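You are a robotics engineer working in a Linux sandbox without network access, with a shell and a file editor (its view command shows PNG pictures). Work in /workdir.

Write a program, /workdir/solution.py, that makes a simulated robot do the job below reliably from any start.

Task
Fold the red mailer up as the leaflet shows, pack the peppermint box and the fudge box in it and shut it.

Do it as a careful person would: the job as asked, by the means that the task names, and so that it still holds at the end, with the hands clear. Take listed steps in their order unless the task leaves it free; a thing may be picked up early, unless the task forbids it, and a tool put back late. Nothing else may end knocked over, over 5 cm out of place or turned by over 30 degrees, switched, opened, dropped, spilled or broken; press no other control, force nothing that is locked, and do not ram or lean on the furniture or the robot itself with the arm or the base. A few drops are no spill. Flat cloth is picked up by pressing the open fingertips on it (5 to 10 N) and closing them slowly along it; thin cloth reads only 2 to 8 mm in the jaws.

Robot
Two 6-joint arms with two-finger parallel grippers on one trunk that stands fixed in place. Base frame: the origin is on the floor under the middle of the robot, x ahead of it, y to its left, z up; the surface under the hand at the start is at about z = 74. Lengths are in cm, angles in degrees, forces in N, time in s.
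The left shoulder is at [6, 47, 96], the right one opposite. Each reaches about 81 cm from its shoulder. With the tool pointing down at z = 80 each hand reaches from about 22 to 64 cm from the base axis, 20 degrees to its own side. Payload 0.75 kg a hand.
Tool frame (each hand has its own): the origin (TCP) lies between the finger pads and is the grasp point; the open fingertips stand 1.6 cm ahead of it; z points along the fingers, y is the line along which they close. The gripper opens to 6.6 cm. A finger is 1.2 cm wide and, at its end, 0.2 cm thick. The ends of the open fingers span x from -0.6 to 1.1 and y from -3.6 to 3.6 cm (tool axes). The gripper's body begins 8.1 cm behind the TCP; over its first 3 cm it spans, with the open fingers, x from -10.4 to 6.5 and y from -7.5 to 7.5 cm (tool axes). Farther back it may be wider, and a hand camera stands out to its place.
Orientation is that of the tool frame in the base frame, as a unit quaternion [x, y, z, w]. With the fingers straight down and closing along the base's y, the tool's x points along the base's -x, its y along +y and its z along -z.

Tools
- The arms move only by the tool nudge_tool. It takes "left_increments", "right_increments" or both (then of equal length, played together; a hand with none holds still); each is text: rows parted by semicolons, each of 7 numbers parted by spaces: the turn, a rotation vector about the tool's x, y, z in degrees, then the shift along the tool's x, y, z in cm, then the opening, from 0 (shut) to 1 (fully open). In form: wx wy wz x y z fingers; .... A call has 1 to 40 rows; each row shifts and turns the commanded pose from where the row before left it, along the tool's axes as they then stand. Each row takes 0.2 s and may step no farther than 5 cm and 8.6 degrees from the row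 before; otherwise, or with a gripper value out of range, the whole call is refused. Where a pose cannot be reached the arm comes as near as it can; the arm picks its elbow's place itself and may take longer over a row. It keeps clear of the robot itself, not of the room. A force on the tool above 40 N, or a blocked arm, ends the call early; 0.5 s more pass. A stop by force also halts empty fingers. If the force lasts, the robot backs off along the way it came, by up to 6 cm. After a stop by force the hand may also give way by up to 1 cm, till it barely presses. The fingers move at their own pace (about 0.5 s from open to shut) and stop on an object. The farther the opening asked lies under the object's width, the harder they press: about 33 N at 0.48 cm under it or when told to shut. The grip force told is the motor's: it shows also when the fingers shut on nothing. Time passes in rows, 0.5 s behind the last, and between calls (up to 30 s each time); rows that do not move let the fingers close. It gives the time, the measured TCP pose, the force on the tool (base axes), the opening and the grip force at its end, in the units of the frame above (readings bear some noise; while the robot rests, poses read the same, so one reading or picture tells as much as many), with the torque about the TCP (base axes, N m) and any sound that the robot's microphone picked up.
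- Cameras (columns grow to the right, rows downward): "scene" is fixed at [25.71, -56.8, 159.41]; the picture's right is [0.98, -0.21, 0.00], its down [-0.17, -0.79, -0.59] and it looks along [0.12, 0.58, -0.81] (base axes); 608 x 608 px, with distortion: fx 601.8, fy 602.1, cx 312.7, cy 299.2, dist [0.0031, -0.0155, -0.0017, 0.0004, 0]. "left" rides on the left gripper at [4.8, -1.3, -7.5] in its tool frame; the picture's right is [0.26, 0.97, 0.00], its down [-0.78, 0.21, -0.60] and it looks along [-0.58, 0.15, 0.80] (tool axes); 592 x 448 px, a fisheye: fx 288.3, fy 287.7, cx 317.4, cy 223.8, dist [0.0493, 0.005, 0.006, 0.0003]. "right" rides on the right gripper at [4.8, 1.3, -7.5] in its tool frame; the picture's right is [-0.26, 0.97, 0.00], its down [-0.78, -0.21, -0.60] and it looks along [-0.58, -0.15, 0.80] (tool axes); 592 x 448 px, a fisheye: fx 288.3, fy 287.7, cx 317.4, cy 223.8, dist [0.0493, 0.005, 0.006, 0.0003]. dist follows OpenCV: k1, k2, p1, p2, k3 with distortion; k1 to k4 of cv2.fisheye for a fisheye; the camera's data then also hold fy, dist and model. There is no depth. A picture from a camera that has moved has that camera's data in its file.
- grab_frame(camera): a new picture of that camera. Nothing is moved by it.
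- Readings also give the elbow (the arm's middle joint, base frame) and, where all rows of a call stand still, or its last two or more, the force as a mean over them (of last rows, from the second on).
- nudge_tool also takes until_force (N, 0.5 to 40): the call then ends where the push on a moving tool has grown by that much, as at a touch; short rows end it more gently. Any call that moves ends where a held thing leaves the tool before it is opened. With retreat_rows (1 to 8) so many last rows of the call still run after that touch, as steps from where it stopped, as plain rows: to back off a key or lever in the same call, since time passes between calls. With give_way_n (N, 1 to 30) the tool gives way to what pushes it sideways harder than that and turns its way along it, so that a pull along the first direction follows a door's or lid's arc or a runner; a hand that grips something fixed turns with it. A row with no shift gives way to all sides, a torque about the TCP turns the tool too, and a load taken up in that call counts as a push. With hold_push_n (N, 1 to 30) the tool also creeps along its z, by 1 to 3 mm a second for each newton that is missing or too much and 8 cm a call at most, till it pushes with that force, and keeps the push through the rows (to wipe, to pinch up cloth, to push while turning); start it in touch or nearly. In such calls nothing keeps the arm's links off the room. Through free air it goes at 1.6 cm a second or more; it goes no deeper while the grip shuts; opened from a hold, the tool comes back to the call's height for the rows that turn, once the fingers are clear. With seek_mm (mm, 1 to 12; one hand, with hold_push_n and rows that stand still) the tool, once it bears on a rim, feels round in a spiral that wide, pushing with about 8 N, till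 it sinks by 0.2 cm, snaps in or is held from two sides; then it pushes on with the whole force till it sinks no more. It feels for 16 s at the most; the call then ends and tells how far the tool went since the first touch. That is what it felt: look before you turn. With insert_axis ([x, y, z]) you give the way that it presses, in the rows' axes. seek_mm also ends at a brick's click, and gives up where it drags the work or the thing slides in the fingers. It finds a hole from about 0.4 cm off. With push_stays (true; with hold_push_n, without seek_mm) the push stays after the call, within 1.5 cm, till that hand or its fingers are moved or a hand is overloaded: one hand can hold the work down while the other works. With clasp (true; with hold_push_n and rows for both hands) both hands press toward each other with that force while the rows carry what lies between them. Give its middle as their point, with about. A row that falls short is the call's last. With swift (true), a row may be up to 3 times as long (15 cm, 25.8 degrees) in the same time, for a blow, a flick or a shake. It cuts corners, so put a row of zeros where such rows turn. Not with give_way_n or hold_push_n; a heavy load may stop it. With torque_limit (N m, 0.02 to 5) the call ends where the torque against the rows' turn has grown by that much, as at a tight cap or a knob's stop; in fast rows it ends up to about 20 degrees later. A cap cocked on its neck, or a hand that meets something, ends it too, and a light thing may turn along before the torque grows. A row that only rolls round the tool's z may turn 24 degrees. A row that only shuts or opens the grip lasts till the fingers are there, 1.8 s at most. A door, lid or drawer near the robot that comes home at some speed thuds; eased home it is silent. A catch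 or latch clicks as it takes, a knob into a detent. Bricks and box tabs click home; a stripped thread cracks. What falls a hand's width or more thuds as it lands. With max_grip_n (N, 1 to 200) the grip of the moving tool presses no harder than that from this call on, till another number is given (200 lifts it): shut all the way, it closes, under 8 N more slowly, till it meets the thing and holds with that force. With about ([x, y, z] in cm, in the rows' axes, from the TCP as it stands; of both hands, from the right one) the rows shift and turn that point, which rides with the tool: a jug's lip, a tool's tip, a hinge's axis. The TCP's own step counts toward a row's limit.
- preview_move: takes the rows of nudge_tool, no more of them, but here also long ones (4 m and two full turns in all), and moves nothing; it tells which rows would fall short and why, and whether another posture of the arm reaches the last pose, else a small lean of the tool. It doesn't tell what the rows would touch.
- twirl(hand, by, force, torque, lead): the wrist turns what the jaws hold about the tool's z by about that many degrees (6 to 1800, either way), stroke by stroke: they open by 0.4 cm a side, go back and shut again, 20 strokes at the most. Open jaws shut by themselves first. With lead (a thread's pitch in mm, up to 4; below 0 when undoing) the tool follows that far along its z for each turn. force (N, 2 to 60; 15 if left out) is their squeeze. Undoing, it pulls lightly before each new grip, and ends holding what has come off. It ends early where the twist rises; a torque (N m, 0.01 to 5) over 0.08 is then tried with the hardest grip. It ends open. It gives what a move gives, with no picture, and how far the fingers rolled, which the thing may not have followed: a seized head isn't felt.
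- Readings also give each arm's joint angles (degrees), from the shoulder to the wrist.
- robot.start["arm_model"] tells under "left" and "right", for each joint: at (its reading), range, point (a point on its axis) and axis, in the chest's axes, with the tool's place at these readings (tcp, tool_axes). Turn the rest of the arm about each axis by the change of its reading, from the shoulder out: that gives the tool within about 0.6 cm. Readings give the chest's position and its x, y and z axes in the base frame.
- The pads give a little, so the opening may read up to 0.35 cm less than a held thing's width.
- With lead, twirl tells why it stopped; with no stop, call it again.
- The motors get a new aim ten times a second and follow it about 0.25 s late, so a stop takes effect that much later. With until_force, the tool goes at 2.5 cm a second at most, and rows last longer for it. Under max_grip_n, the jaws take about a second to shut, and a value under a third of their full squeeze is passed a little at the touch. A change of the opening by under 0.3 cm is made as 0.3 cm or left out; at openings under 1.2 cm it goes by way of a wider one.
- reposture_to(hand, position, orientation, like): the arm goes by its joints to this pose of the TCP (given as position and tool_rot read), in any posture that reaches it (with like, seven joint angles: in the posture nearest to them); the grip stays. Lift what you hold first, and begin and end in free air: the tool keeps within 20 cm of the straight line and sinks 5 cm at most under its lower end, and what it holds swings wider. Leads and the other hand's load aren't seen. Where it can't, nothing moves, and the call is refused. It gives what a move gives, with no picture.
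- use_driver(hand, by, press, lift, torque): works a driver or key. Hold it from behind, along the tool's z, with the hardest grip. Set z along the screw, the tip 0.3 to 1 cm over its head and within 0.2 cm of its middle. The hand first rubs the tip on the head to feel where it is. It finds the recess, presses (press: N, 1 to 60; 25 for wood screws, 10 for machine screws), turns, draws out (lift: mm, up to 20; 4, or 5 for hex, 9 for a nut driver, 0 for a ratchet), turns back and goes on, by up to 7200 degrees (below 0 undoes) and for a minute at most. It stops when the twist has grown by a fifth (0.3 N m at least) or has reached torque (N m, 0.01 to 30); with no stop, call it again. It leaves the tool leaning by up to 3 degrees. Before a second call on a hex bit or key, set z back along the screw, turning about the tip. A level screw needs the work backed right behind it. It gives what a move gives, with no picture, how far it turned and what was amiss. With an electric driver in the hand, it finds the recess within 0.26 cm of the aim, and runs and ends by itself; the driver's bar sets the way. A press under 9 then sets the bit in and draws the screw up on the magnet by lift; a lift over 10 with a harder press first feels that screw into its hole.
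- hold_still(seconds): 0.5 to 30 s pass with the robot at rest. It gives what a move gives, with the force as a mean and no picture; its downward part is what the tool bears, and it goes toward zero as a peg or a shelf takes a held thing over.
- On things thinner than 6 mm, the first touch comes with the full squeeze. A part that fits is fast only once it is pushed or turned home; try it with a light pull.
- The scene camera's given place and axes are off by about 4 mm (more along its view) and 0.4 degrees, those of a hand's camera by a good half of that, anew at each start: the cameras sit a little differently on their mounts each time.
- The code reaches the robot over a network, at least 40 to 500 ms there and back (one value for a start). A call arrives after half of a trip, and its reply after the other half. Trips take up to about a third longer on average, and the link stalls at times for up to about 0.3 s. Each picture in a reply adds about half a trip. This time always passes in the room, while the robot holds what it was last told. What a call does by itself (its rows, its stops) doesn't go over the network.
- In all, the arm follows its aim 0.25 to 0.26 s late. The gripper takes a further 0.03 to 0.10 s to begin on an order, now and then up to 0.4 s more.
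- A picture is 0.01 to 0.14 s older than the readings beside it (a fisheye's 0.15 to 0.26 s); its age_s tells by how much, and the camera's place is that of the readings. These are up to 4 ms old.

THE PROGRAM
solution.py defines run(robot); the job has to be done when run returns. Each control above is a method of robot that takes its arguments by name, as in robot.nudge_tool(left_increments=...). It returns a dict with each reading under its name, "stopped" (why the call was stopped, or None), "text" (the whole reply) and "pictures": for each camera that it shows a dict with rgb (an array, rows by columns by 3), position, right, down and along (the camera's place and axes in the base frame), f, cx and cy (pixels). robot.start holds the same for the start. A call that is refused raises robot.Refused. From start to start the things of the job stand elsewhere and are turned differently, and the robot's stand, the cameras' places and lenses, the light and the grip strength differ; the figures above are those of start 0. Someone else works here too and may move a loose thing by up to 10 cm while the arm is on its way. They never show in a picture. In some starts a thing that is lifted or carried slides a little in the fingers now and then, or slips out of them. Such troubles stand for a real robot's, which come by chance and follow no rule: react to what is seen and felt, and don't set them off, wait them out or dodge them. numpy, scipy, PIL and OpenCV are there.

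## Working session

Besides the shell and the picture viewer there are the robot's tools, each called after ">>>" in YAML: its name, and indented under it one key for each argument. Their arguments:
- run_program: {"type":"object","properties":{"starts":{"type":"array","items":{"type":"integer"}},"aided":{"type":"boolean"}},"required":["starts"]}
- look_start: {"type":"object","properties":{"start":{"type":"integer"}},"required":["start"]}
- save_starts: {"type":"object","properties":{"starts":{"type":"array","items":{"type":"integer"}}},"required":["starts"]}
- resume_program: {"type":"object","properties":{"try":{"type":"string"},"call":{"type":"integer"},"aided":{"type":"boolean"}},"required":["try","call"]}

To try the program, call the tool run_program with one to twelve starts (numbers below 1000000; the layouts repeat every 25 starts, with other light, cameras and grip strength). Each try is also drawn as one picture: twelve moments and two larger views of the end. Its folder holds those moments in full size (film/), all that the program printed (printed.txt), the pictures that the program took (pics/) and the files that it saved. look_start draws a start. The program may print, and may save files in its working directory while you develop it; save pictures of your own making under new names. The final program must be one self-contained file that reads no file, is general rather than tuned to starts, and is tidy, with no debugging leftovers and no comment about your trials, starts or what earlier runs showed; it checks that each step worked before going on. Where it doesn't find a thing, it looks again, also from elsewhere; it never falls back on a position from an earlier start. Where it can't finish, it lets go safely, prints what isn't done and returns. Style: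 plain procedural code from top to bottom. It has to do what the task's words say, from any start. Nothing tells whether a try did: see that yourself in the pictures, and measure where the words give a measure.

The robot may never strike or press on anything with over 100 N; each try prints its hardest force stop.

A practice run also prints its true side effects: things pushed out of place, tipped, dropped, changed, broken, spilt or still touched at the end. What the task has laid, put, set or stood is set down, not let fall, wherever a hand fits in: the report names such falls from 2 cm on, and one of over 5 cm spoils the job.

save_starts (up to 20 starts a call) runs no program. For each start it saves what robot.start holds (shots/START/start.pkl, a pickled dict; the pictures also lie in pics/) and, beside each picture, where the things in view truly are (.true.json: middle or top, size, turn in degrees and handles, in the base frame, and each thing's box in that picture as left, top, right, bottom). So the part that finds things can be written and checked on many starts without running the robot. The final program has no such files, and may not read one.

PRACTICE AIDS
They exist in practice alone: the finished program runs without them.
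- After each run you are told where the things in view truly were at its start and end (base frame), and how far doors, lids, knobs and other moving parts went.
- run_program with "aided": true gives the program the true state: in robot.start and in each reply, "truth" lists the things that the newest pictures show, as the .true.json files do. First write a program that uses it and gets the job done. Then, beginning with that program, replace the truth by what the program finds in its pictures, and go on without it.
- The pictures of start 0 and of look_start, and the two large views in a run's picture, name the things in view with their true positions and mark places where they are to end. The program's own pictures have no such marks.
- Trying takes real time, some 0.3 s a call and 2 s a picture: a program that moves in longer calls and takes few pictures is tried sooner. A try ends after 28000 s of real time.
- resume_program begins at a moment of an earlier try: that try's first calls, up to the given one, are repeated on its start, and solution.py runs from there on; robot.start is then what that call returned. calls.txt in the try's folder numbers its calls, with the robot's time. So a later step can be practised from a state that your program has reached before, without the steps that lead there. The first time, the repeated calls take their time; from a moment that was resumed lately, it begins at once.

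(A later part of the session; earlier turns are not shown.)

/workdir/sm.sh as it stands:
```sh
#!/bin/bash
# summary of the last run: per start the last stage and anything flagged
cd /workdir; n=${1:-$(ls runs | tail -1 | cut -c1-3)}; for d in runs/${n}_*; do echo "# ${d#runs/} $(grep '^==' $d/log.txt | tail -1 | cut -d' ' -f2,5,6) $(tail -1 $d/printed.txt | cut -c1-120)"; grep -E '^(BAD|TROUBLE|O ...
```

```bash
cd /workdir && ls && wc -l src/*.py && ./sm.sh
```

```text
exp.py
exp2.py
exp_062.py
exp_main.py
fake.py
fits.pkl
kin.py
lg.sh
mk.sh
off.py
old
pics
poses.pkl
rect.py
runs
shots
sm.sh
solution.py
src
src_062
start0
t.png
t.py
t1.py
t2.py
t_fit.py
t_lay.py
t_shut.py
vis.py
   99 src/a_kin.py
  198 src/b_move.py
  314 src/c_see.py
   79 src/d_survey.py
   98 src/dev.py
  123 src/e_hold.py
  241 src/e_sweets.py
  375 src/f_fold.py
  166 src/g_shut.py
   40 src/h_run.py
 1733 total
# 063_start0 shut 559, t=1170 
posture [ 23.  27. 117.  -2.  38. 176.]
posture [ 23.  15. 114.  -2.  52. 176.]
posture [  28.   15.  115.  -14.   51. -172.]
posture [ 21.   8. 127.   2.  32. 170.]
posture [ 24.  35. 103.  -5.  59. 178.]
posture [ 24.  24. 101.  -4.  71. 178.]
posture [  28.   35.  104.  -14.   58. -170.]
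posture [  28.   24.  102.  -12.   71. -173.]
# 063_start11 back 213, t=453 Hindered: the right arm cannot take the posture needed.
posture [  27.   33.  107.   25.   48. -170.]
posture [  24.   42.   94.   27.   67. -173.]
posture [  27.   32.  108.   25.   47. -170.]
posture [  24.   41.   95.   27.   67. -173.]
ODD 242 {'stopped in row 1 (right hand)': 'LEFT'}
posture [  33.   31.  100.   35.   36. -172.]
RETRY roll_side_again the right arm cannot take the posture needed
posture [  33.   31.   99.   35.   36. -172.]
# 063_start13 shut 571, t=1078 
posture [  18.   31.  116.   29.   63. -173.]
posture [  49.   19.  150. -115.   30.  177.]
posture [  18.   31.  116.   29.   63. -173.]
posture [  49.   19.  150. -114.   30.  176.]
ODD 267 {'stopped in row 1 (right hand)': 'LEFT'}
ODD 358 {'stopped in row 2 (left hand)': 'LEFT'}
posture [  3.  14. 148. -71.   5. 124.]
posture [  15.   18.  153. -116.   25. -179.]
# 063_start16 shut 577, t=1074 
posture [ 34.  68.  39. -21. 102. 142.]
posture [ 34.  68.  39. -21. 102. -38.]
# 063_start22 front 218, t=515 
posture [ 19.  19. 151. 179.  21. 164.]
posture [ 19.  -3. 150.   6.   4. -23.]
posture [  25.   21.  129.  -18.   30. -172.]
posture [ 25.   7. 127. -13.  46. 181.]
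posture [ 22.   0. 139. -13.  26. 179.]
posture [ 21.  29. 115.  -5.  52. 171.]
posture [ 21.  17. 113.  -4.  66. 170.]
posture [  26.   29.  116.  -14.   51. -175.]
# 063_start3 shut 592, t=1096 
RETRY grasp
posture [ 28.  17. 141. -32.   5.  13.]
posture [ 23.  -3. 149.  61.   5. -84.]
posture [  32.   21.  129.  -16.   27. -180.]
posture [ 32.   7. 127.  -9.  43. 173.]
posture [  28.   17.  141.  -32.    5. -167.]
posture [ 34.  28. 117. -13.  48. 179.]
posture [ 34.  15. 115. -11.  61. 175.]
# 063_start7 shut 568, t=1182 
posture [ 17.  35. 111.  43.   5. -31.]
posture [  19.   45.   79.    0.   55. -170.]
posture [  19.   37.   77.    0.   66. -170.]
posture [ 15.  45.  81.  11.  54. 179.]
posture [  15.   36.   79.   10.   65. -178.]
posture [ 16.  38.  98.  14.  30. 176.]
posture [  16.   28.   96.   11.   41. -179.]
posture [  18.   57.   57.    2.   80. -172.]
# 063_start8 back 225, t=514 Hindered: the right arm cannot take the posture needed.
posture [  45.    3.  133.  -10.   44. -176.]
posture [ 35.  15. 146.  37.   6. 133.]
posture [  43.   -5.  144.  -14.   25. -173.]
posture [ 40.  25. 122.  -1.  47. 173.]
posture [ 40.  12. 120.  -0.  62. 172.]
posture [  45.   25.  123.  -11.   47. -173.]
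posture [  45.   12.  121.   -9.   62. -177.]
posture [  40.   -8.  155.  -56.    4. -134.]
```

```bash
cd /workdir && cat src/a_kin.py src/b_move.py
```

```text
"""Folds the red mailer as its leaflet shows, packs the peppermint box and the fudge box in it and shuts it.

Lengths are in cm and forces in N. Crease angles and the leans of a hand are in degrees, other angles in radians.
The dict S holds what is known of the robot, the mailer and the sweets.
"""
import cv2
import numpy as np
from scipy.ndimage import map_coordinates
from scipy.spatial.transform import Rotation as Rot

A = np.array
RAD = np.pi / 180
UP = A([0., 0, 1])
HANDS = ('left', 'right')
SIDE = {'left': 1, 'right': -1}
S = {}


class Trouble(Exception):
    """A step could not be done."""


def tried(step, *args):
    """Runs a step; False if the step says so or runs into trouble."""
    try:
        return step(*args) is not False
    except Trouble as trouble:
        print('Hindered: %s.' % trouble)
        note('RETRY', step.__name__, trouble)
        return False


def other(hand):
    return HANDS[1 - HANDS.index(hand)]


# ---------------------------------------------------------------- arm geometry
UPPER, FORE, WRIST, BEND = 30.594, 30.0, 19.95, np.arctan2(6, 30)
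TIP, JAW = 1.6, 3.3


def unit(v):
    return A(v, float) / np.linalg.norm(v)


def rx(a):
    return A([[1, 0, 0], [0, np.cos(a), -np.sin(a)], [0, np.sin(a), np.cos(a)]])


def ry(a):
    return A([[np.cos(a), 0, np.sin(a)], [0, 1, 0], [-np.sin(a), 0, np.cos(a)]])


def rz(a):
    return A([[np.cos(a), -np.sin(a), 0], [np.sin(a), np.cos(a), 0], [0, 0, 1]])


def turn_of(R):
    return Rot.from_matrix(R).as_rotvec()


def turned(w):
    return Rot.from_rotvec(w).as_matrix()


def chain(hand, q):
    """TCP, tool axes, and a point and the axis of each joint."""
    s, shoulder = SIDE[hand], S['shoulder'][hand]
    R1 = rz(-s * q[0])
    elbow = shoulder + UPPER * (R1 @ ry(q[1] + BEND))[:, 2]
    R3 = R1 @ ry(q[1] + q[2])
    wrist = elbow + FORE * R3[:, 2]
    R4 = R3 @ rz(-s * q[3])
    R = R4 @ ry(q[4]) @ rz(-s * q[5])
    points = A([shoulder, shoulder, elbow, wrist, wrist, wrist])
    axes = A([[0, 0, -s], R1[:, 1], R1[:, 1], -s * R3[:, 2], R4[:, 1], -s * R[:, 2]])
    return wrist + WRIST * R[:, 2], R, points, axes


def jacobian(hand, q, point):
    points, axes = chain(hand, q)[2:]
    return np.vstack([np.cross(axes, point - points).T, axes.T])


def joints_for(hand, p, R):
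    """Joint angles for a TCP pose, elbow up and wrist bent forward."""
    s = SIDE[hand]
    w = p - WRIST * R[:, 2] - S['shoulder'][hand]
    d = np.linalg.norm(w)
    if d > UPPER + FORE - 0.2:
        raise Trouble('a place is out of reach of the %s hand' % hand)
    swing, slope = np.arctan2(w[1], w[0]), np.arctan2(np.hypot(w[0], w[1]), w[2])
    upper = slope - np.arccos((UPPER ** 2 + d * d - FORE ** 2) / (2 * UPPER * d))
    fore = slope + np.arccos((FORE ** 2 + d * d - UPPER ** 2) / (2 * FORE * d))
    W = (rz(swing) @ ry(fore)).T @ R
    return A([-s * swing, upper - BEND, fore - upper + BEND, -s * np.arctan2(W[1, 2], W[0, 2]),
              np.arccos(np.clip(W[2, 2], -1, 1)), -s * np.arctan2(W[2, 1], -W[2, 0])])


# ---------------------------------------------------------------- moving
# A stance is (point between the fingertips, tool axes, opening, push) in the mailer's frame:
# origin under the middle of its floor, u toward the lid, v to the left, z up.
STIFFNESS = A([280, 430, 700, 90, 180, 50]) / RAD
LOWEST, HIGHEST = A([-170, -100, 5, -170, 7, -170]) * RAD, A([170, 68, 172, 170, 122, 170]) * RAD
LAG_UP = A([0.2, 0.7, 0.5, 0.2, 0.25, 0.2]) * RAD
LAG_DOWN = A([-0.2, -1.15, -0.55, -0.3, -0.28, -0.15]) * RAD
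DOWN = np.diag([-1., 1, -1])


def read_pose(hand):
    r = S['reading']
    return A(r[hand + '_position'], float), Rot.from_quat(r[hand + '_tool_rot']).as_matrix()


def read_joints(hand):
    return joints_for(hand, *read_pose(hand))


def width(hand):
    return S['reading'][hand + '_width']


def set_up(robot):
    start = robot.start
    S.update(robot=robot, reading=dict(start), origin=A([0., 0, 74]), axes=np.eye(3), shoulder={}, arm={},
             scene_shift=np.zeros(6), fold=dict.fromkeys(PANELS, 0), sweets={}, clicks=0)
    for hand in HANDS:
        S['shoulder'][hand] = A(start['arm_model'][hand]['point'][1]) + np.round(start['chest position'], 1)
        S['arm'][hand] = dict(offset=np.zeros(6), mount=np.zeros(6), up=LAG_UP.copy(), down=LAG_DOWN.copy(),
                              opening=1.0)
    take_readings_as_aim()


def take_readings_as_aim():
    for hand in HANDS:
        S['arm'][hand].update(sent=read_pose(hand), aim=read_joints(hand), driven=read_joints(hand), way=np.zeros(6),
                              push=np.zeros(3))


def stance_of(hand, q):
    arm = S['arm'][hand]
    p, R = chain(hand, q + arm['offset'])[:2]
    return S['axes'].T @ (p + TIP * R[:, 2] - S['origin']), S['axes'].T @ R, arm['opening'], arm['push']


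def where(hand):
    return stance_of(hand, read_joints(hand))


def aimed(hand):
    return stance_of(hand, S['arm'][hand]['aim'])


def motor_angles(hand, p, R):
    R = S['axes'] @ R
    q = joints_for(hand, S['origin'] + S['axes'] @ p - TIP * R[:, 2], R) - S['arm'][hand]['offset']
    if np.any(q < LOWEST) or np.any(q > HIGHEST):
        note('posture', np.round(q / RAD))
        raise Trouble('the %s arm cannot take the posture needed' % hand)
    return q


def row_to(hand, q, opening, push):
    """The row that takes the joints to q, led by their friction and by the wanted push."""
    arm = S['arm'][hand]
    p, R = chain(hand, q)[:2]
    bend = jacobian(hand, q, p + TIP * R[:, 2])[:3].T @ (S['axes'] @ push) / STIFFNESS
    arm['way'] = np.clip(arm['way'] + (q + bend - arm['driven']) / (0.06 * RAD), -1, 1)
    lead = arm['down'] + (arm['up'] - arm['down']) * (arm['way'] + 1) / 2
    p, R = chain(hand, q + lead + bend)[:2]
    p0, R0 = arm['sent']
    w, d = turn_of(R0.T @ R), R0.T @ (p - p0)
    w, d = w / max(1, np.linalg.norm(w) / (8.4 * RAD)), d / max(1, np.linalg.norm(d) / 4.9)
    arm.update(sent=(p0 + R0 @ d, R0 @ turned(w)), aim=q, driven=q + bend, opening=opening, push=push)
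    return ' '.join('%.4f' % x for x in (*w / RAD, *d, np.clip(opening, 0, 1)))


def heed(reply):
    """Keeps a reply's readings and counts the clicks heard."""
    S['reading'].update(reply)
    S['clicks'] += (reply.get('heard') or '').count('click')
    note_heard(reply)
    return reply


def wait(seconds):
    heed(S['robot'].hold_still(seconds=seconds))


def send(rows, **options):
    """Plays rows. False if the arm fell short or a held thing left it; being blocked is trouble."""
    for first in range(0, max(map(len, rows.values())), 40):
        increments = {hand + '_increments': ';'.join(rows[hand][first:first + 40]) for hand in rows}
        reply = heed(S['robot'].nudge_tool(**increments, **options))
        note_call(reply, rows)
        if reply['stopped'] or 'out of reach' in reply['text']:
            take_readings_as_aim()
            if reply['stopped'] and 'left the tool' not in reply['stopped']:
                raise Trouble('an arm was blocked')
            return False
    return True


def between(hand, a, b, t):
    """Joint angles part of the way from a to b: the wrist turns evenly while the fingertips go straight."""
    point = (1 - t) * stance_of(hand, a)[0] + t * stance_of(hand, b)[0]
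    q = a + t * (b - a)
    for _ in range(3):
        tip = stance_of(hand, q)[0]
        q[:3] += np.linalg.solve(jacobian(hand, q, S['origin'] + S['axes'] @ tip)[:3, :3], S['axes'] @ (point - tip))
    return q


def move_together(paths, step=2.5, squeeze=None):
    """Takes each hand through its list of stances, all of one length, by at most step cm a row."""
    angles = {hand: [S['arm'][hand]['aim']] + [motor_angles(hand, *st[:2]) for st in paths[hand]] for hand in paths}
    paths = {hand: [aimed(hand)] + paths[hand] for hand in paths}
    rows = {hand: [] for hand in paths}
    for leg in range(max(map(len, paths.values())) - 1):
        n = int(np.ceil(max(max(np.linalg.norm(paths[hand][leg + 1][0] - paths[hand][leg][0]) / step, 0.5,
                                np.linalg.norm(angles[hand][leg + 1] - angles[hand][leg]) / (5.5 * RAD))
                            for hand in paths) - 1e-6))
        for hand in paths:
            a, b = paths[hand][leg:leg + 2]
            for t in np.arange(1, n + 1) / n:
                q = between(hand, *angles[hand][leg:leg + 2], t)
                rows[hand].append(row_to(hand, q, a[2] + t * (b[2] - a[2]), a[3] + t * (b[3] - a[3])))
    return send(rows, **({} if squeeze is None else {'max_grip_n': squeeze}))


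def move(hand, *path, **options):
    return move_together({hand: list(path)}, **options)


def settle(*hands, tries=0):
    """In free air: relearns each joint's lag and, so many times, closes what is left of the way."""
    for attempt in range(tries + 1):
        rows = {}
        for hand in hands:
            arm, q = S['arm'][hand], read_joints(hand)
            miss = arm['aim'] - q
            lag = joints_for(hand, *arm['sent']) - q
            clipped = (lag < LAG_DOWN - 1.2 * RAD) | (lag > LAG_UP + 1.2 * RAD)
            if clipped.any():
                lag = np.where(clipped, np.clip(lag, arm['down'], arm['up']), lag)
                arm['sent'] = chain(hand, q + lag)[:2]
            for key, sign in (('up', 1), ('down', -1)):
                arm[key] = arm[key] + (sign * arm['way'] > 0.99) * 0.8 * np.clip(lag - arm[key], -0.01, 0.01)
            if np.linalg.norm(where(hand)[0] - aimed(hand)[0]) > 0.08 and attempt < tries:
                arm['way'] = np.where(np.abs(miss) > 0.04 * RAD, np.sign(miss), arm['way'] * 0.9)
                rows[hand] = [row_to(hand, arm['aim'], arm['opening'], arm['push'])]
        if not rows:
            return
        send(rows)


# ---------------------------------------------------------------- stances
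def tool(z, y):
    """Tool axes with the fingers along z, closing as nearly along y as can be."""
    z = unit(z)
    y = unit(A(y) - z * (A(y) @ z))
    return np.stack([np.cross(y, z), y, z], 1)


def leaning(hand, lean, swing=0, roll=0):
    """Tool axes leaning in from the hand's own side, swung forward about z and rolled about the fingers."""
    s = SIDE[hand]
    return rz(s * swing * RAD) @ rx(-s * lean * RAD) @ DOWN @ rz(-s * roll * RAD)


def stance(point, R, opening=0.0, finger=0, push=(0, 0, 0)):
    """The stance that has the tip of one finger (+1, -1 along the tool's y; 0: between them) at point."""
    return A(point, float) - finger * JAW * opening * R[:, 1], R, opening, A(push, float)


def from_base(point, R, opening):
    """The stance for a point given by the base's x and y and the height over the table."""
    return stance(S['axes'].T @ (A(point) - [*S['origin'][:2], 0]), S['axes'].T @ R, opening)


def shifted(st, by, push=(0, 0, 0), opening=None):
    return st[0] + by, st[1], st[2] if opening is None else opening, A(push, float)


def drawn_back(st, by, opening=None):
    return shifted(st, -by * st[1][:, 2], opening=opening)


def pivoted(st, pivot, R):
    return pivot + R @ (st[0] - pivot), R @ st[1], st[2], st[3]


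def pressing(hand, force):
    """The stance that stays where the hand is and presses down."""
    return (*where(hand)[:3], -force * UP)
```

```bash
cd /workdir && cat src/e_hold.py src/f_fold.py
```

```text
# ---------------------------------------------------------------- holding and shifting the mailer
def set_grip(hand, opening, squeeze=200):
    return move(hand, shifted(aimed(hand), 0, opening=opening), squeeze=squeeze)


def pinches(hand, layers):
    """Whether one layer of card, or a double one, is between the shut fingers."""
    return 0.08 < width(hand) < 0.45 if layers == 1 else 0.5 < width(hand) < 1.1


def pinch(hand, grip, layers, opening=0.8):
    """Comes at a grip along the fingers and shuts them; tells whether the card is in them."""
    move(hand, drawn_back(grip, 4, opening), drawn_back(grip, 0, opening), step=1.2)
    settle(hand, tries=1)
    move(hand, grip, squeeze=200)
    state('pinched')
    return pinches(hand, layers)


def back_off(hand, by, opening=0.8):
    set_grip(hand, opening)
    move(hand, drawn_back(aimed(hand), by), step=1.2)


def withdraw(*hands):
    """Lets go and leaves the mailer, wherever a step broke off."""
    for hand in hands:
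        tried(back_off, hand, 6, 0.7)
        here = aimed(hand)
        tried(move, hand, shifted(here, [0, SIDE[hand] * 2, max(14 - here[0][2], 0)], opening=1))


def stand_by(*hands):
    """Raises the hands and takes them to their own sides."""
    move_together({hand: [shifted(aimed(hand), max(16 - aimed(hand)[0][2], 0) * UP, opening=1),
                          from_base((28, SIDE[hand] * 35, 20), DOWN, 1)] for hand in hands}, step=3.5, squeeze=200)


def press_down(stances, force):
    """Sets shut fingertips down on their points from above and keeps them pressed there."""
    for height, step in ((1.2, 2.5), (0.45, 0.3), (-0.1, 0.1)):
        move_together({hand: [shifted(st, height * UP)] for hand, st in stances.items()}, step=step)
    move_together({hand: [pressing(hand, force)] for hand in stances}, step=0.05)


def lift_off(*hands, by=3):
    move_together({hand: [shifted(where(hand), 0), shifted(where(hand), UP)] for hand in hands}, step=0.5)
    move_together({hand: [shifted(aimed(hand), (by - 1) * UP)] for hand in hands})


def hold_down(hand, u, v, lean):
    st = stance([u, v, CARD + 0.1], leaning(hand, lean, 0, 90))
    move(hand, shifted(st, 8 * UP))
    press_down({hand: st}, 8)


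def carried(st, place):
    """A stance as it will be when the mailer has been taken to a place (x, y, angle)."""
    R = S['axes'].T @ rz(place[2])
    return S['axes'].T @ (A([*place[:2], S['origin'][2]]) - S['origin']) + R @ st[0], R @ st[1], st[2], R @ st[3]


def drag(goal):
    """Slides the flat mailer toward a place under two fingertips."""
    u, v = (8.5, 12.3) if S['fold']['left back ear'] + S['fold']['right back ear'] < 10 else (2, 12.5)
    press_down({hand: stance([u, SIDE[hand] * v, CARD + 0.05], S['axes'].T @ leaning(hand, 25)) for hand in HANDS}, 7)
    places = np.linspace(mailer_place(), goal, 6)[1:]
    move_together({hand: [(carried(aimed(hand), place)[0], *aimed(hand)[1:]) for place in places] for hand in HANDS},
                  step=0.8)
    lift_off(*HANDS)
    place_mailer(*goal)


def is_at(place, slack):
    return np.all(np.abs(mailer_place() - place) < slack * A([0.8, 1.2, 2.5 * RAD]))


def drag_to(place, slack):
    for attempt in range(6):
        if is_at(place, slack + attempt / 3):
            return
        if not tried(drag, place):
            withdraw(*HANDS)
        locate(HANDS, OVER_BLANK)
    raise Trouble('the mailer does not slide')


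def wall_grip(hand, u, z, lean, opening=0.0):
    """The stance that pinches a double side wall, leaning back and with its bulky side away from the lid."""
    return stance([u, SIDE[hand] * EAR, z], ry(-lean * RAD) @ leaning(hand, 0, 0, 180), opening)


def take_wall(hand, u=-1.2, z=4, lean=34):
    grip = wall_grip(hand, u, z, lean)
    for attempt in range(3):
        move(hand, drawn_back(grip, 7, 0.6))
        if tried(pinch, hand, grip, 2, 0.6):
            return
        withdraw(hand)
        locate([hand], OVER_CORNER)
    raise Trouble('the %s side wall cannot be taken' % hand)


def carry_to(hand, place):
    """Takes the mailer, held by a wall, to another place just above the table; tells whether it is still held."""
    path = [carried(shifted(aimed(hand), 0.4 * UP), key) for key in np.linspace(mailer_place(), place, 6)]
    move(hand, *path, shifted(path[-1], -0.4 * UP), step=0.7)
    place_mailer(*place)
    return pinches(hand, 2)


def fetch(hand, viewpoint, place, slack):
    """Makes sure that the folded mailer stands at a place, and leaves the hand at a viewpoint."""
    for attempt in range(4):
        locate([hand], viewpoint, ('lid',))
        if is_at(place, slack + attempt / 2):
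            return
        take_wall(hand)
        tried(carry_to, hand, place)
        back_off(hand, 8)
    raise Trouble('the mailer cannot be brought within reach')


# ---------------------------------------------------------------- the back ears
FLAT_PLACE = A([31.2, -4, -2 * RAD])


def lift_ear(hand):
    """Bends a flat back ear up: one fingertip, set on the table, closes onto the cut edge and carries it up."""
    outward, R = A([0., SIDE[hand], 0]), leaning(hand, 7)
    outside = stance((8.3, SIDE[hand] * 15.5, 0), R, 1, SIDE[hand])
    move(hand, shifted(outside, 8 * UP), shifted(outside, 1.5 * UP))
    settle(hand, tries=1)
    move(hand, shifted(outside, 0.6 * UP), step=0.3)
    move(hand, shifted(outside, -0.2 * UP), step=0.1)
    set_grip(hand, 0, squeeze=15)
    state('closed', [hand])
    start, opening = where(hand)[0], max(width(hand) / (2 * JAW) - 0.2, 0.1)
    S['arm'][hand]['opening'] = opening
    ways = [np.cos(a) * outward + np.sin(a) * UP for a in np.linspace(4, 48, 12) * RAD]
    move(hand, *[(start + 5.38 * (way - outward), R, opening, -8 * way) for way in ways], step=0.16, squeeze=7)
    state('arc', [hand])
    set_grip(hand, 1)
    move(hand, shifted(aimed(hand), 2.7 * outward), step=1)


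def lay_ear_over(hand):
    """Goes under a lifted back ear and lays it right over, so that it springs back to upright."""
    s, ear = SIDE[hand], hand + ' back ear'

    def at(angle, reach=3.9):
        point = on_panel(ear, (8.3, s * (EAR + reach), 0), **{ear: angle})
        return stance(point, leaning(hand, np.interp(angle, [50, 130], [45, 25])), 0.6, s)
    hold_down(other(hand), 8.3, -s * 3, 22)
    if S['fold'][ear] < 15:
        lift_ear(hand)
    move(hand, at(22, 8), at(7, 7))
    move(hand, at(9, 5), at(18, 4.2), *map(at, np.linspace(30, 174, 17)), step=0.6)
    state('pushed')
    wait(3)
    move(hand, *map(at, np.linspace(174, 75, 10)), step=0.8)
    move(hand, drawn_back(aimed(hand), 9))
    lift_off(other(hand), by=12)


def fold_back_ear(hand):
    ear = hand + ' back ear'
    for attempt in range(5):
        drag_to(FLAT_PLACE, 2.5)
        if not tried(lay_ear_over, hand):
            withdraw(*HANDS)
        locate(HANDS, OVER_BLANK, (), angles_of(ear, 0, 10, 20, 35, 55, 100))
        if S['fold'][ear] == 100:
            return
        note('RETRY', ear, S['fold'][ear])
    raise Trouble('the %s does not fold' % ear)


def lay_out():
    """Slides the blank to where both hands can work on it."""
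    locate(HANDS, OVER_BLANK)
    drag_to(FLAT_PLACE, 1)


# ---------------------------------------------------------------- the front wall
def ear_grip(hand, angle, lag):
    """The stance that pinches a folded back ear with the back wall at an angle; the hand leans by that less lag."""
    ear = hand + ' back ear'
    point = on_panel(ear, (8.7, SIDE[hand] * (EAR + 2.7), CARD / 2), back=angle, floor=0, **{ear: 90})
    return stance(point, ry((lag - angle) * RAD) @ leaning(hand, 0))


def swing_back_wall(hand, start, end, lag):
    move(hand, *[ear_grip(hand, angle, lag) for angle in np.linspace(start, end, 19)], step=0.5)


def front_grip(hand, tip, angle):
    """The stance that pinches the front wall from its top edge, with the floor tipped up by some angle."""
    s = SIDE[hand]
    R = tool([np.cos(4 * RAD), -s * np.sin(4 * RAD), 0], [0, 0, s])
    return riding('front', stance((-9.4, s * 1.4, CARD / 2), R), floor=tip, front=angle)


def front_approach(hand, tip, short, opening):
    """The hand short of the tipped, unfolded front wall, steep enough to clear the robot's platform."""
    point = on_panel('front', (-9.4 - short, SIDE[hand] * 1.4, CARD / 2), floor=tip, front=0)
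    return stance(point, front_grip(hand, 63, 0)[1], opening)


def tip_up(hand):
    """Creases the back wall by its ear, then lays it down again, which tips floor and front wall off the table."""
    helper, start = other(hand), S['fold']['back']
    hold_down(helper, -4.5, SIDE[helper] * 3, 30)
    move(hand, drawn_back(ear_grip(hand, start, 30), 7, 0.8))
    if not pinch(hand, ear_grip(hand, start, 30), 1):
        return False
    swing_back_wall(hand, start, 85, 30)
    state('raised')
    wait(15)
    swing_back_wall(hand, 85, 46, 30)
    lift_off(helper, by=12)
    move(helper, front_approach(helper, 42, 7, 1))
    swing_back_wall(hand, 46, -2, 30)
    return pinches(hand, 1)


def take_front_wall(hand):
    for attempt in range(3):
        scan(look(hand), [{'floor': tip, 'back': tip} for tip in range(26, 58)])
        tip = S['fold']['floor']
        state('tipped %d' % tip)
        move(hand, front_approach(hand, tip, 4, 0.75), front_approach(hand, tip, 0, 0.75), step=1.2)
        set_grip(hand, 0)
        state('pinched')
        if pinches(hand, 1):
            return True
        note('RETRY front pinch')
        set_grip(hand, 0.75)
        move(hand, front_approach(hand, 42, 7, 1), step=1.2)
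    return False


def overfold_front_wall(hand):
    """Bends the front wall far over, so that it stays nearly upright, and holds the mailer by it."""
    helper, s, tip = other(hand), SIDE[hand], S['fold']['floor']
    set_grip(helper, 0.8)
    move(helper, shifted(aimed(helper), 6 * UP), shifted(aimed(helper), [0, -s * 16, 9]))
    settle(helper)

    def carry(*keys):
        steps = [key for a, b in zip(keys, keys[1:]) for key in np.linspace(a, b, 6)[1:]]
        move(hand, *[carried(front_grip(hand, *key[:2]), key[2:]) for key in steps], step=0.6)
        place_mailer(*keys[-1][2:])
        state('carried')
        if not pinches(hand, 1):
            raise Trouble('the front wall slipped out of the fingers')
    near, there = (30.5, s * 5, s * 8 * RAD), (36, s * 2, s * 10 * RAD)
    carry((tip - 4, 67 - tip, *mailer_place()), (25, 58, 32, *near[1:]), (8, 95, *near), (2, 125, *near),
          (1, 147, *near))
    wait(30)
    carry((1, 147, *near), (2, 105, *near), (2, 100, *there), (0, 88, *there))
    S['fold'].update(floor=0, front=88, back=26)
    grip = shifted(aimed(hand), 0, -3 * UP)
    leaned = [pivoted(grip, drawn_back(grip, 0.8)[0], rx(-s * lean * RAD)) for lean in (0, 26, 23)]
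    move(hand, *leaned, squeeze=8)
    move(hand, shifted(leaned[-1], 0, -UP), squeeze=200)


def fold_front_wall():
    for attempt in range(3):
        if tried(tip_up, 'right') and tried(take_front_wall, 'left'):
            return overfold_front_wall('left')
        note('RETRY tip up')
        withdraw(*HANDS)
        S['fold']['floor'] = 0
        locate(HANDS, OVER_BLANK, (), angles_of('back', *range(0, 50, 4)))
        drag_to(FLAT_PLACE, 2.5)
    raise Trouble('the front wall cannot be taken')


# ---------------------------------------------------------------- the front ears and the back wall
BACK_UPRIGHT = 88


def sweep_and_clamp(hand, path, point):
    """One finger of the open gripper sweeps a tab round; closing then clamps it against its wall, at a point."""
    move(hand, path[0], step=1.2)
    move(hand, *path[1:], step=0.6)
    state('swept')
    move(hand, stance(point, path[0][1]), step=0.4, squeeze=10)
    set_grip(hand, 0)
    state('clamped')
    return pinches(hand, 2)


def ear_sweep(hand):
    return [stance((u, SIDE[hand] * v, 3), leaning(hand, 30, 0, 90), 0.75, -SIDE[hand])
            for u, v in ((-8.6, 12.6), (-6.3, 12.6), (-3.6, 12.2), (-2, 10.2), (-1.9, 8), (-2.6, 6.5))]


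def clamp_front_ear(hand):
    s = SIDE[hand]
    for attempt in range(3):
        move(hand, shifted(ear_sweep(hand)[0], [3, s * 4, 10], opening=1))
        check(hand, ('front', 'back'))
        move(hand, shifted(ear_sweep(hand)[0], [0, s * 2, 4]))
        if tried(sweep_and_clamp, hand, ear_sweep(hand), (-5.45, s * 6.5, 3)):
            S['fold'][hand + ' front ear'] = 172
            return
        note('RETRY front ear')
        withdraw(hand)
    raise Trouble('the %s front ear does not fold' % hand)


def leave_front_ear(hand):
    move(hand, *ear_sweep(hand)[:2:-1], step=0.6)
    move(hand, shifted(aimed(hand), [0, SIDE[hand] * 5, 10], opening=1))
    S['fold'][hand + ' front ear'] = 100


def raise_back_wall(hand):
    """Pinches a back ear and turns the back wall upright by it."""
    for attempt in range(3):
        back = S['fold']['back']
        move(hand, drawn_back(ear_grip(hand, back, min(52, back + 15)), 8, 1))
        check(hand, ('back', hand + ' back ear'), angles_of('back', *range(14, 90, 6)))
        back = S['fold']['back']
        if tried(pinch, hand, ear_grip(hand, back, 52), 1):
            swing_back_wall(hand, back, BACK_UPRIGHT, 52)
            move(hand, shifted(aimed(hand), -0.2 * UP), step=0.1)
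            S['fold'].update({'back': BACK_UPRIGHT, hand + ' back ear': 90})
            state('back upright')
            return
        note('RETRY back ear')
        back_off(hand, 8)
    raise Trouble('the %s back ear cannot be taken' % hand)


def stand_back_wall(hand):
    """Folds the far front ear in, then holds the back wall just short of upright, clear of the side wall's top."""
    helper = other(hand)
    for attempt in range(3):
        clamp_front_ear(helper)
        back_off(hand, 7)
        raise_back_wall(hand)
        leave_front_ear(helper)
        check(helper, ('front', 'back', helper + ' front ear', helper + ' back ear'),
              angles_of('back', *range(46, 100, 6)))
        miss = BACK_UPRIGHT - S['fold']['back']
        if abs(miss) < 9 and pinches(hand, 1):
            if abs(miss) > 1.5:
                move(hand, pivoted(aimed(hand), A([FLOOR, 0, CARD / 2]), ry(-miss * RAD)), step=0.2)
            S['fold']['back'] = BACK_UPRIGHT
            return
        note('RETRY back wall', miss)
        S['fold']['back'] = 40
    raise Trouble('the back wall does not stand')


# ---------------------------------------------------------------- the side walls
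# Angles of the outer wall, the top strip and the inner wall in the shapes that a side wall rests in.
FLAT, LIFTED, STANDING, HALF_ROLLED, CLOSED = (0, 0, 0), (22, 2, 1), (48, 5, 3), (52, 36, 72), (90, 88, 92)


def side_creases(hand, shape):
    return {hand + ' ' + name: angle for name, angle in zip(('outer', 'top', 'inner'), shape)}


def on_side(hand, shape, u, reach):
    """A point on the outer face of an inner wall."""
    return on_panel(hand + ' inner', (u, SIDE[hand] * (16.8 + reach), 0), **side_creases(hand, shape))


def start_side(hand):
    """Goes under a side wall while the other hand tips the mailer, and bends it up until it stays standing."""
    s, helper = SIDE[hand], other(hand)

    def at(outer, bend, lean):
        R = ry(-np.interp(outer, [35, 88], [0, 22]) * RAD) @ leaning(hand, lean)
        return stance(on_side(hand, (outer, bend, bend), -2, 4.4), R, 0.6, s)
    under, grip = stance([-2, s * 22, 0.6], leaning(hand, 45), 0.6, s), aimed(helper)
    path = [at(*key) for key in ((8, 4, 45), (20, 5, 45), (35, 7, 45), (55, 8, 40), (75, 9, 30), (88, 14, 20))]
    move(hand, shifted(under, [0, s * 4, 7]), shifted(under, [0, s * 3.5, 0.5]))
    move(helper, shifted(pivoted(grip, A([0, -s * SIDE_WALL, 0]), rx(s * 5 * RAD)), 0.2 * UP), step=0.3)
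    try:
        settle(hand, tries=1)
        move(hand, shifted(under, [0, s * 2, 0]), under, path[0], step=0.6)
        state('under')
    finally:
        move(helper, grip, step=0.3)
    move(hand, *path[1:], step=0.6)
    state('pushed')
    wait(3)
    move(hand, *path[:1:-1], step=1)
    move(hand, shifted(aimed(hand), [0, s * 4, 7]))


def rolling(hand, shape, reach=4.8):
    """The stance of the open gripper with its inner finger on the inner wall."""
    return stance(on_side(hand, shape, 0, reach), wall_grip(hand, 0, 0, 14)[1], 1, SIDE[hand])


def roll_side(hand):
    """Pushes a standing side wall upright and rolls its inner wall over the ears."""
    first = shifted(rolling(hand, (42, 3, 3)), [0, SIDE[hand] * 2.5, 0])
    move(hand, shifted(first, 7 * UP), first)
    settle(hand, tries=2)
    shapes = (60, 7, 7), (75, 9, 9), (88, 15, 12), (89, 45, 12), (88, 70, 12), (88, 95, 12)
    move(hand, *[rolling(hand, shape) for shape in shapes], step=0.6)
    close_side(hand)


def roll_side_again(hand):
    """Pushes a half rolled side wall upright with the outer finger, so that the inner one comes onto it."""
    s = SIDE[hand]
    R = ry(-14 * RAD) @ leaning(hand, 24, 0, 204)
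    move(hand, stance((0, s * 19, 12), R, 1, -s), stance((0, s * 18, 4.5), R, 1, -s))
    settle(hand, tries=1)
    move(hand, stance((0, s * 10.6, 4.8), R, 1, -s), rolling(hand, (88, 95, 12)), step=0.5)
    close_side(hand)


def close_side(hand):
    """Draws the inner wall's foot across the floor, pinches the double wall and strokes its tabs into their slots."""
    s, R = SIDE[hand], wall_grip(hand, 0, 0, 14)[1]
    move(hand, *[rolling(hand, (88, 95, inner), reach) for inner, reach in ((30, 5.1), (48, 5.4), (62, 5.5))], step=0.6)
    state('rolled')
    for v, opening in ((9.38, 0.6), (9.04, 0.4), (9.03, 0.3), (9.02, 0.2), (9.2, 0.2)):
        move(hand, stance((0, s * v, 1.2), R, opening), step=0.25, squeeze=200)
    state('drawn')
    move(hand, stance((0, s * EAR, 1.2), R), step=0.25, squeeze=10)
    wait(1)
    state('pinched g%.0f' % S['reading'][hand + '_grip_force'])
    for force in (12, 17, 22, 24):
        if S['clicks'] or where(hand)[0][2] < 0.6:
            break
        move(hand, pressing(hand, force), step=0.05, squeeze=10)
        wait(0.5)
        state('stroked %d' % S['clicks'])
    move(hand, pressing(hand, 0))
    v = where(hand)[0][1]
    set_grip(hand, 0.5)
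    move(hand, stance((0.3, v, 9), R, 0.5), step=1)
    state('released')


def press_side(hand):
    """Presses on the top of a closed side wall, which takes its tabs home."""
    top = stance((-1, SIDE[hand] * 9.3, 6.7), ry(-22 * RAD) @ leaning(hand, 0, 0, 90))
    move(hand, shifted(top, 2.5 * UP))
    settle(hand, tries=2)
    move(hand, shifted(top, 0.8 * UP), step=0.6)
    move(hand, shifted(top, -0.1 * UP), step=0.15)
    for force in (10, 18):
        move(hand, pressing(hand, force), step=0.05)
        state('pressed %d' % S['clicks'])
    lift_off(hand)


def fold_side(hand):
    """Folds a side wall, step by step as it is seen to stand, until its tabs have clicked and are pressed home."""
    steps = {FLAT: start_side, LIFTED: start_side, STANDING: roll_side, HALF_ROLLED: roll_side_again,
             CLOSED: press_side}
    S['clicks'] = presses = 0
    for attempt in range(12):
        move(hand, shifted(aimed(hand), max(13 - aimed(hand)[0][2], 0) * UP, opening=1), viewing(hand, *OVER_CORNER))
        check(hand, (), [side_creases(hand, shape) for shape in steps])
        shape = tuple(S['fold'][name] for name in side_creases(hand, FLAT))
        state('seen %s' % (shape,))
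        if shape == CLOSED and presses >= (1 if S['clicks'] else 3):
            S['fold'].update({hand + ' front ear': 90, hand + ' back ear': 90})
            return
        if not tried(steps[shape], hand):
            withdraw(hand)
        presses = presses + 1 if shape == CLOSED else 0
    raise Trouble('the %s side wall does not lock' % hand)


def hand_over(hand):
    """Takes the mailer by the finished side wall, turns it for the other hand, and has that fold its front ear."""
    helper = other(hand)
    take_wall(hand, 0, 3, 14)
    back_off(helper, 7)
    move(helper, shifted(aimed(helper), [0, SIDE[helper] * 6, 6]))
    if not carry_to(hand, A([38, SIDE[hand] * 2, SIDE[hand] * 9 * RAD])):
        raise Trouble('the mailer slipped out of the fingers')
    S['fold'][helper + ' back ear'] = 95
    clamp_front_ear(helper)
    wait(3)
    leave_front_ear(helper)


def set_out_for_packing(hand):
    carry_to(hand, PACKING_PLACE)
    back_off(hand, 9)
    stand_by(*HANDS)
```

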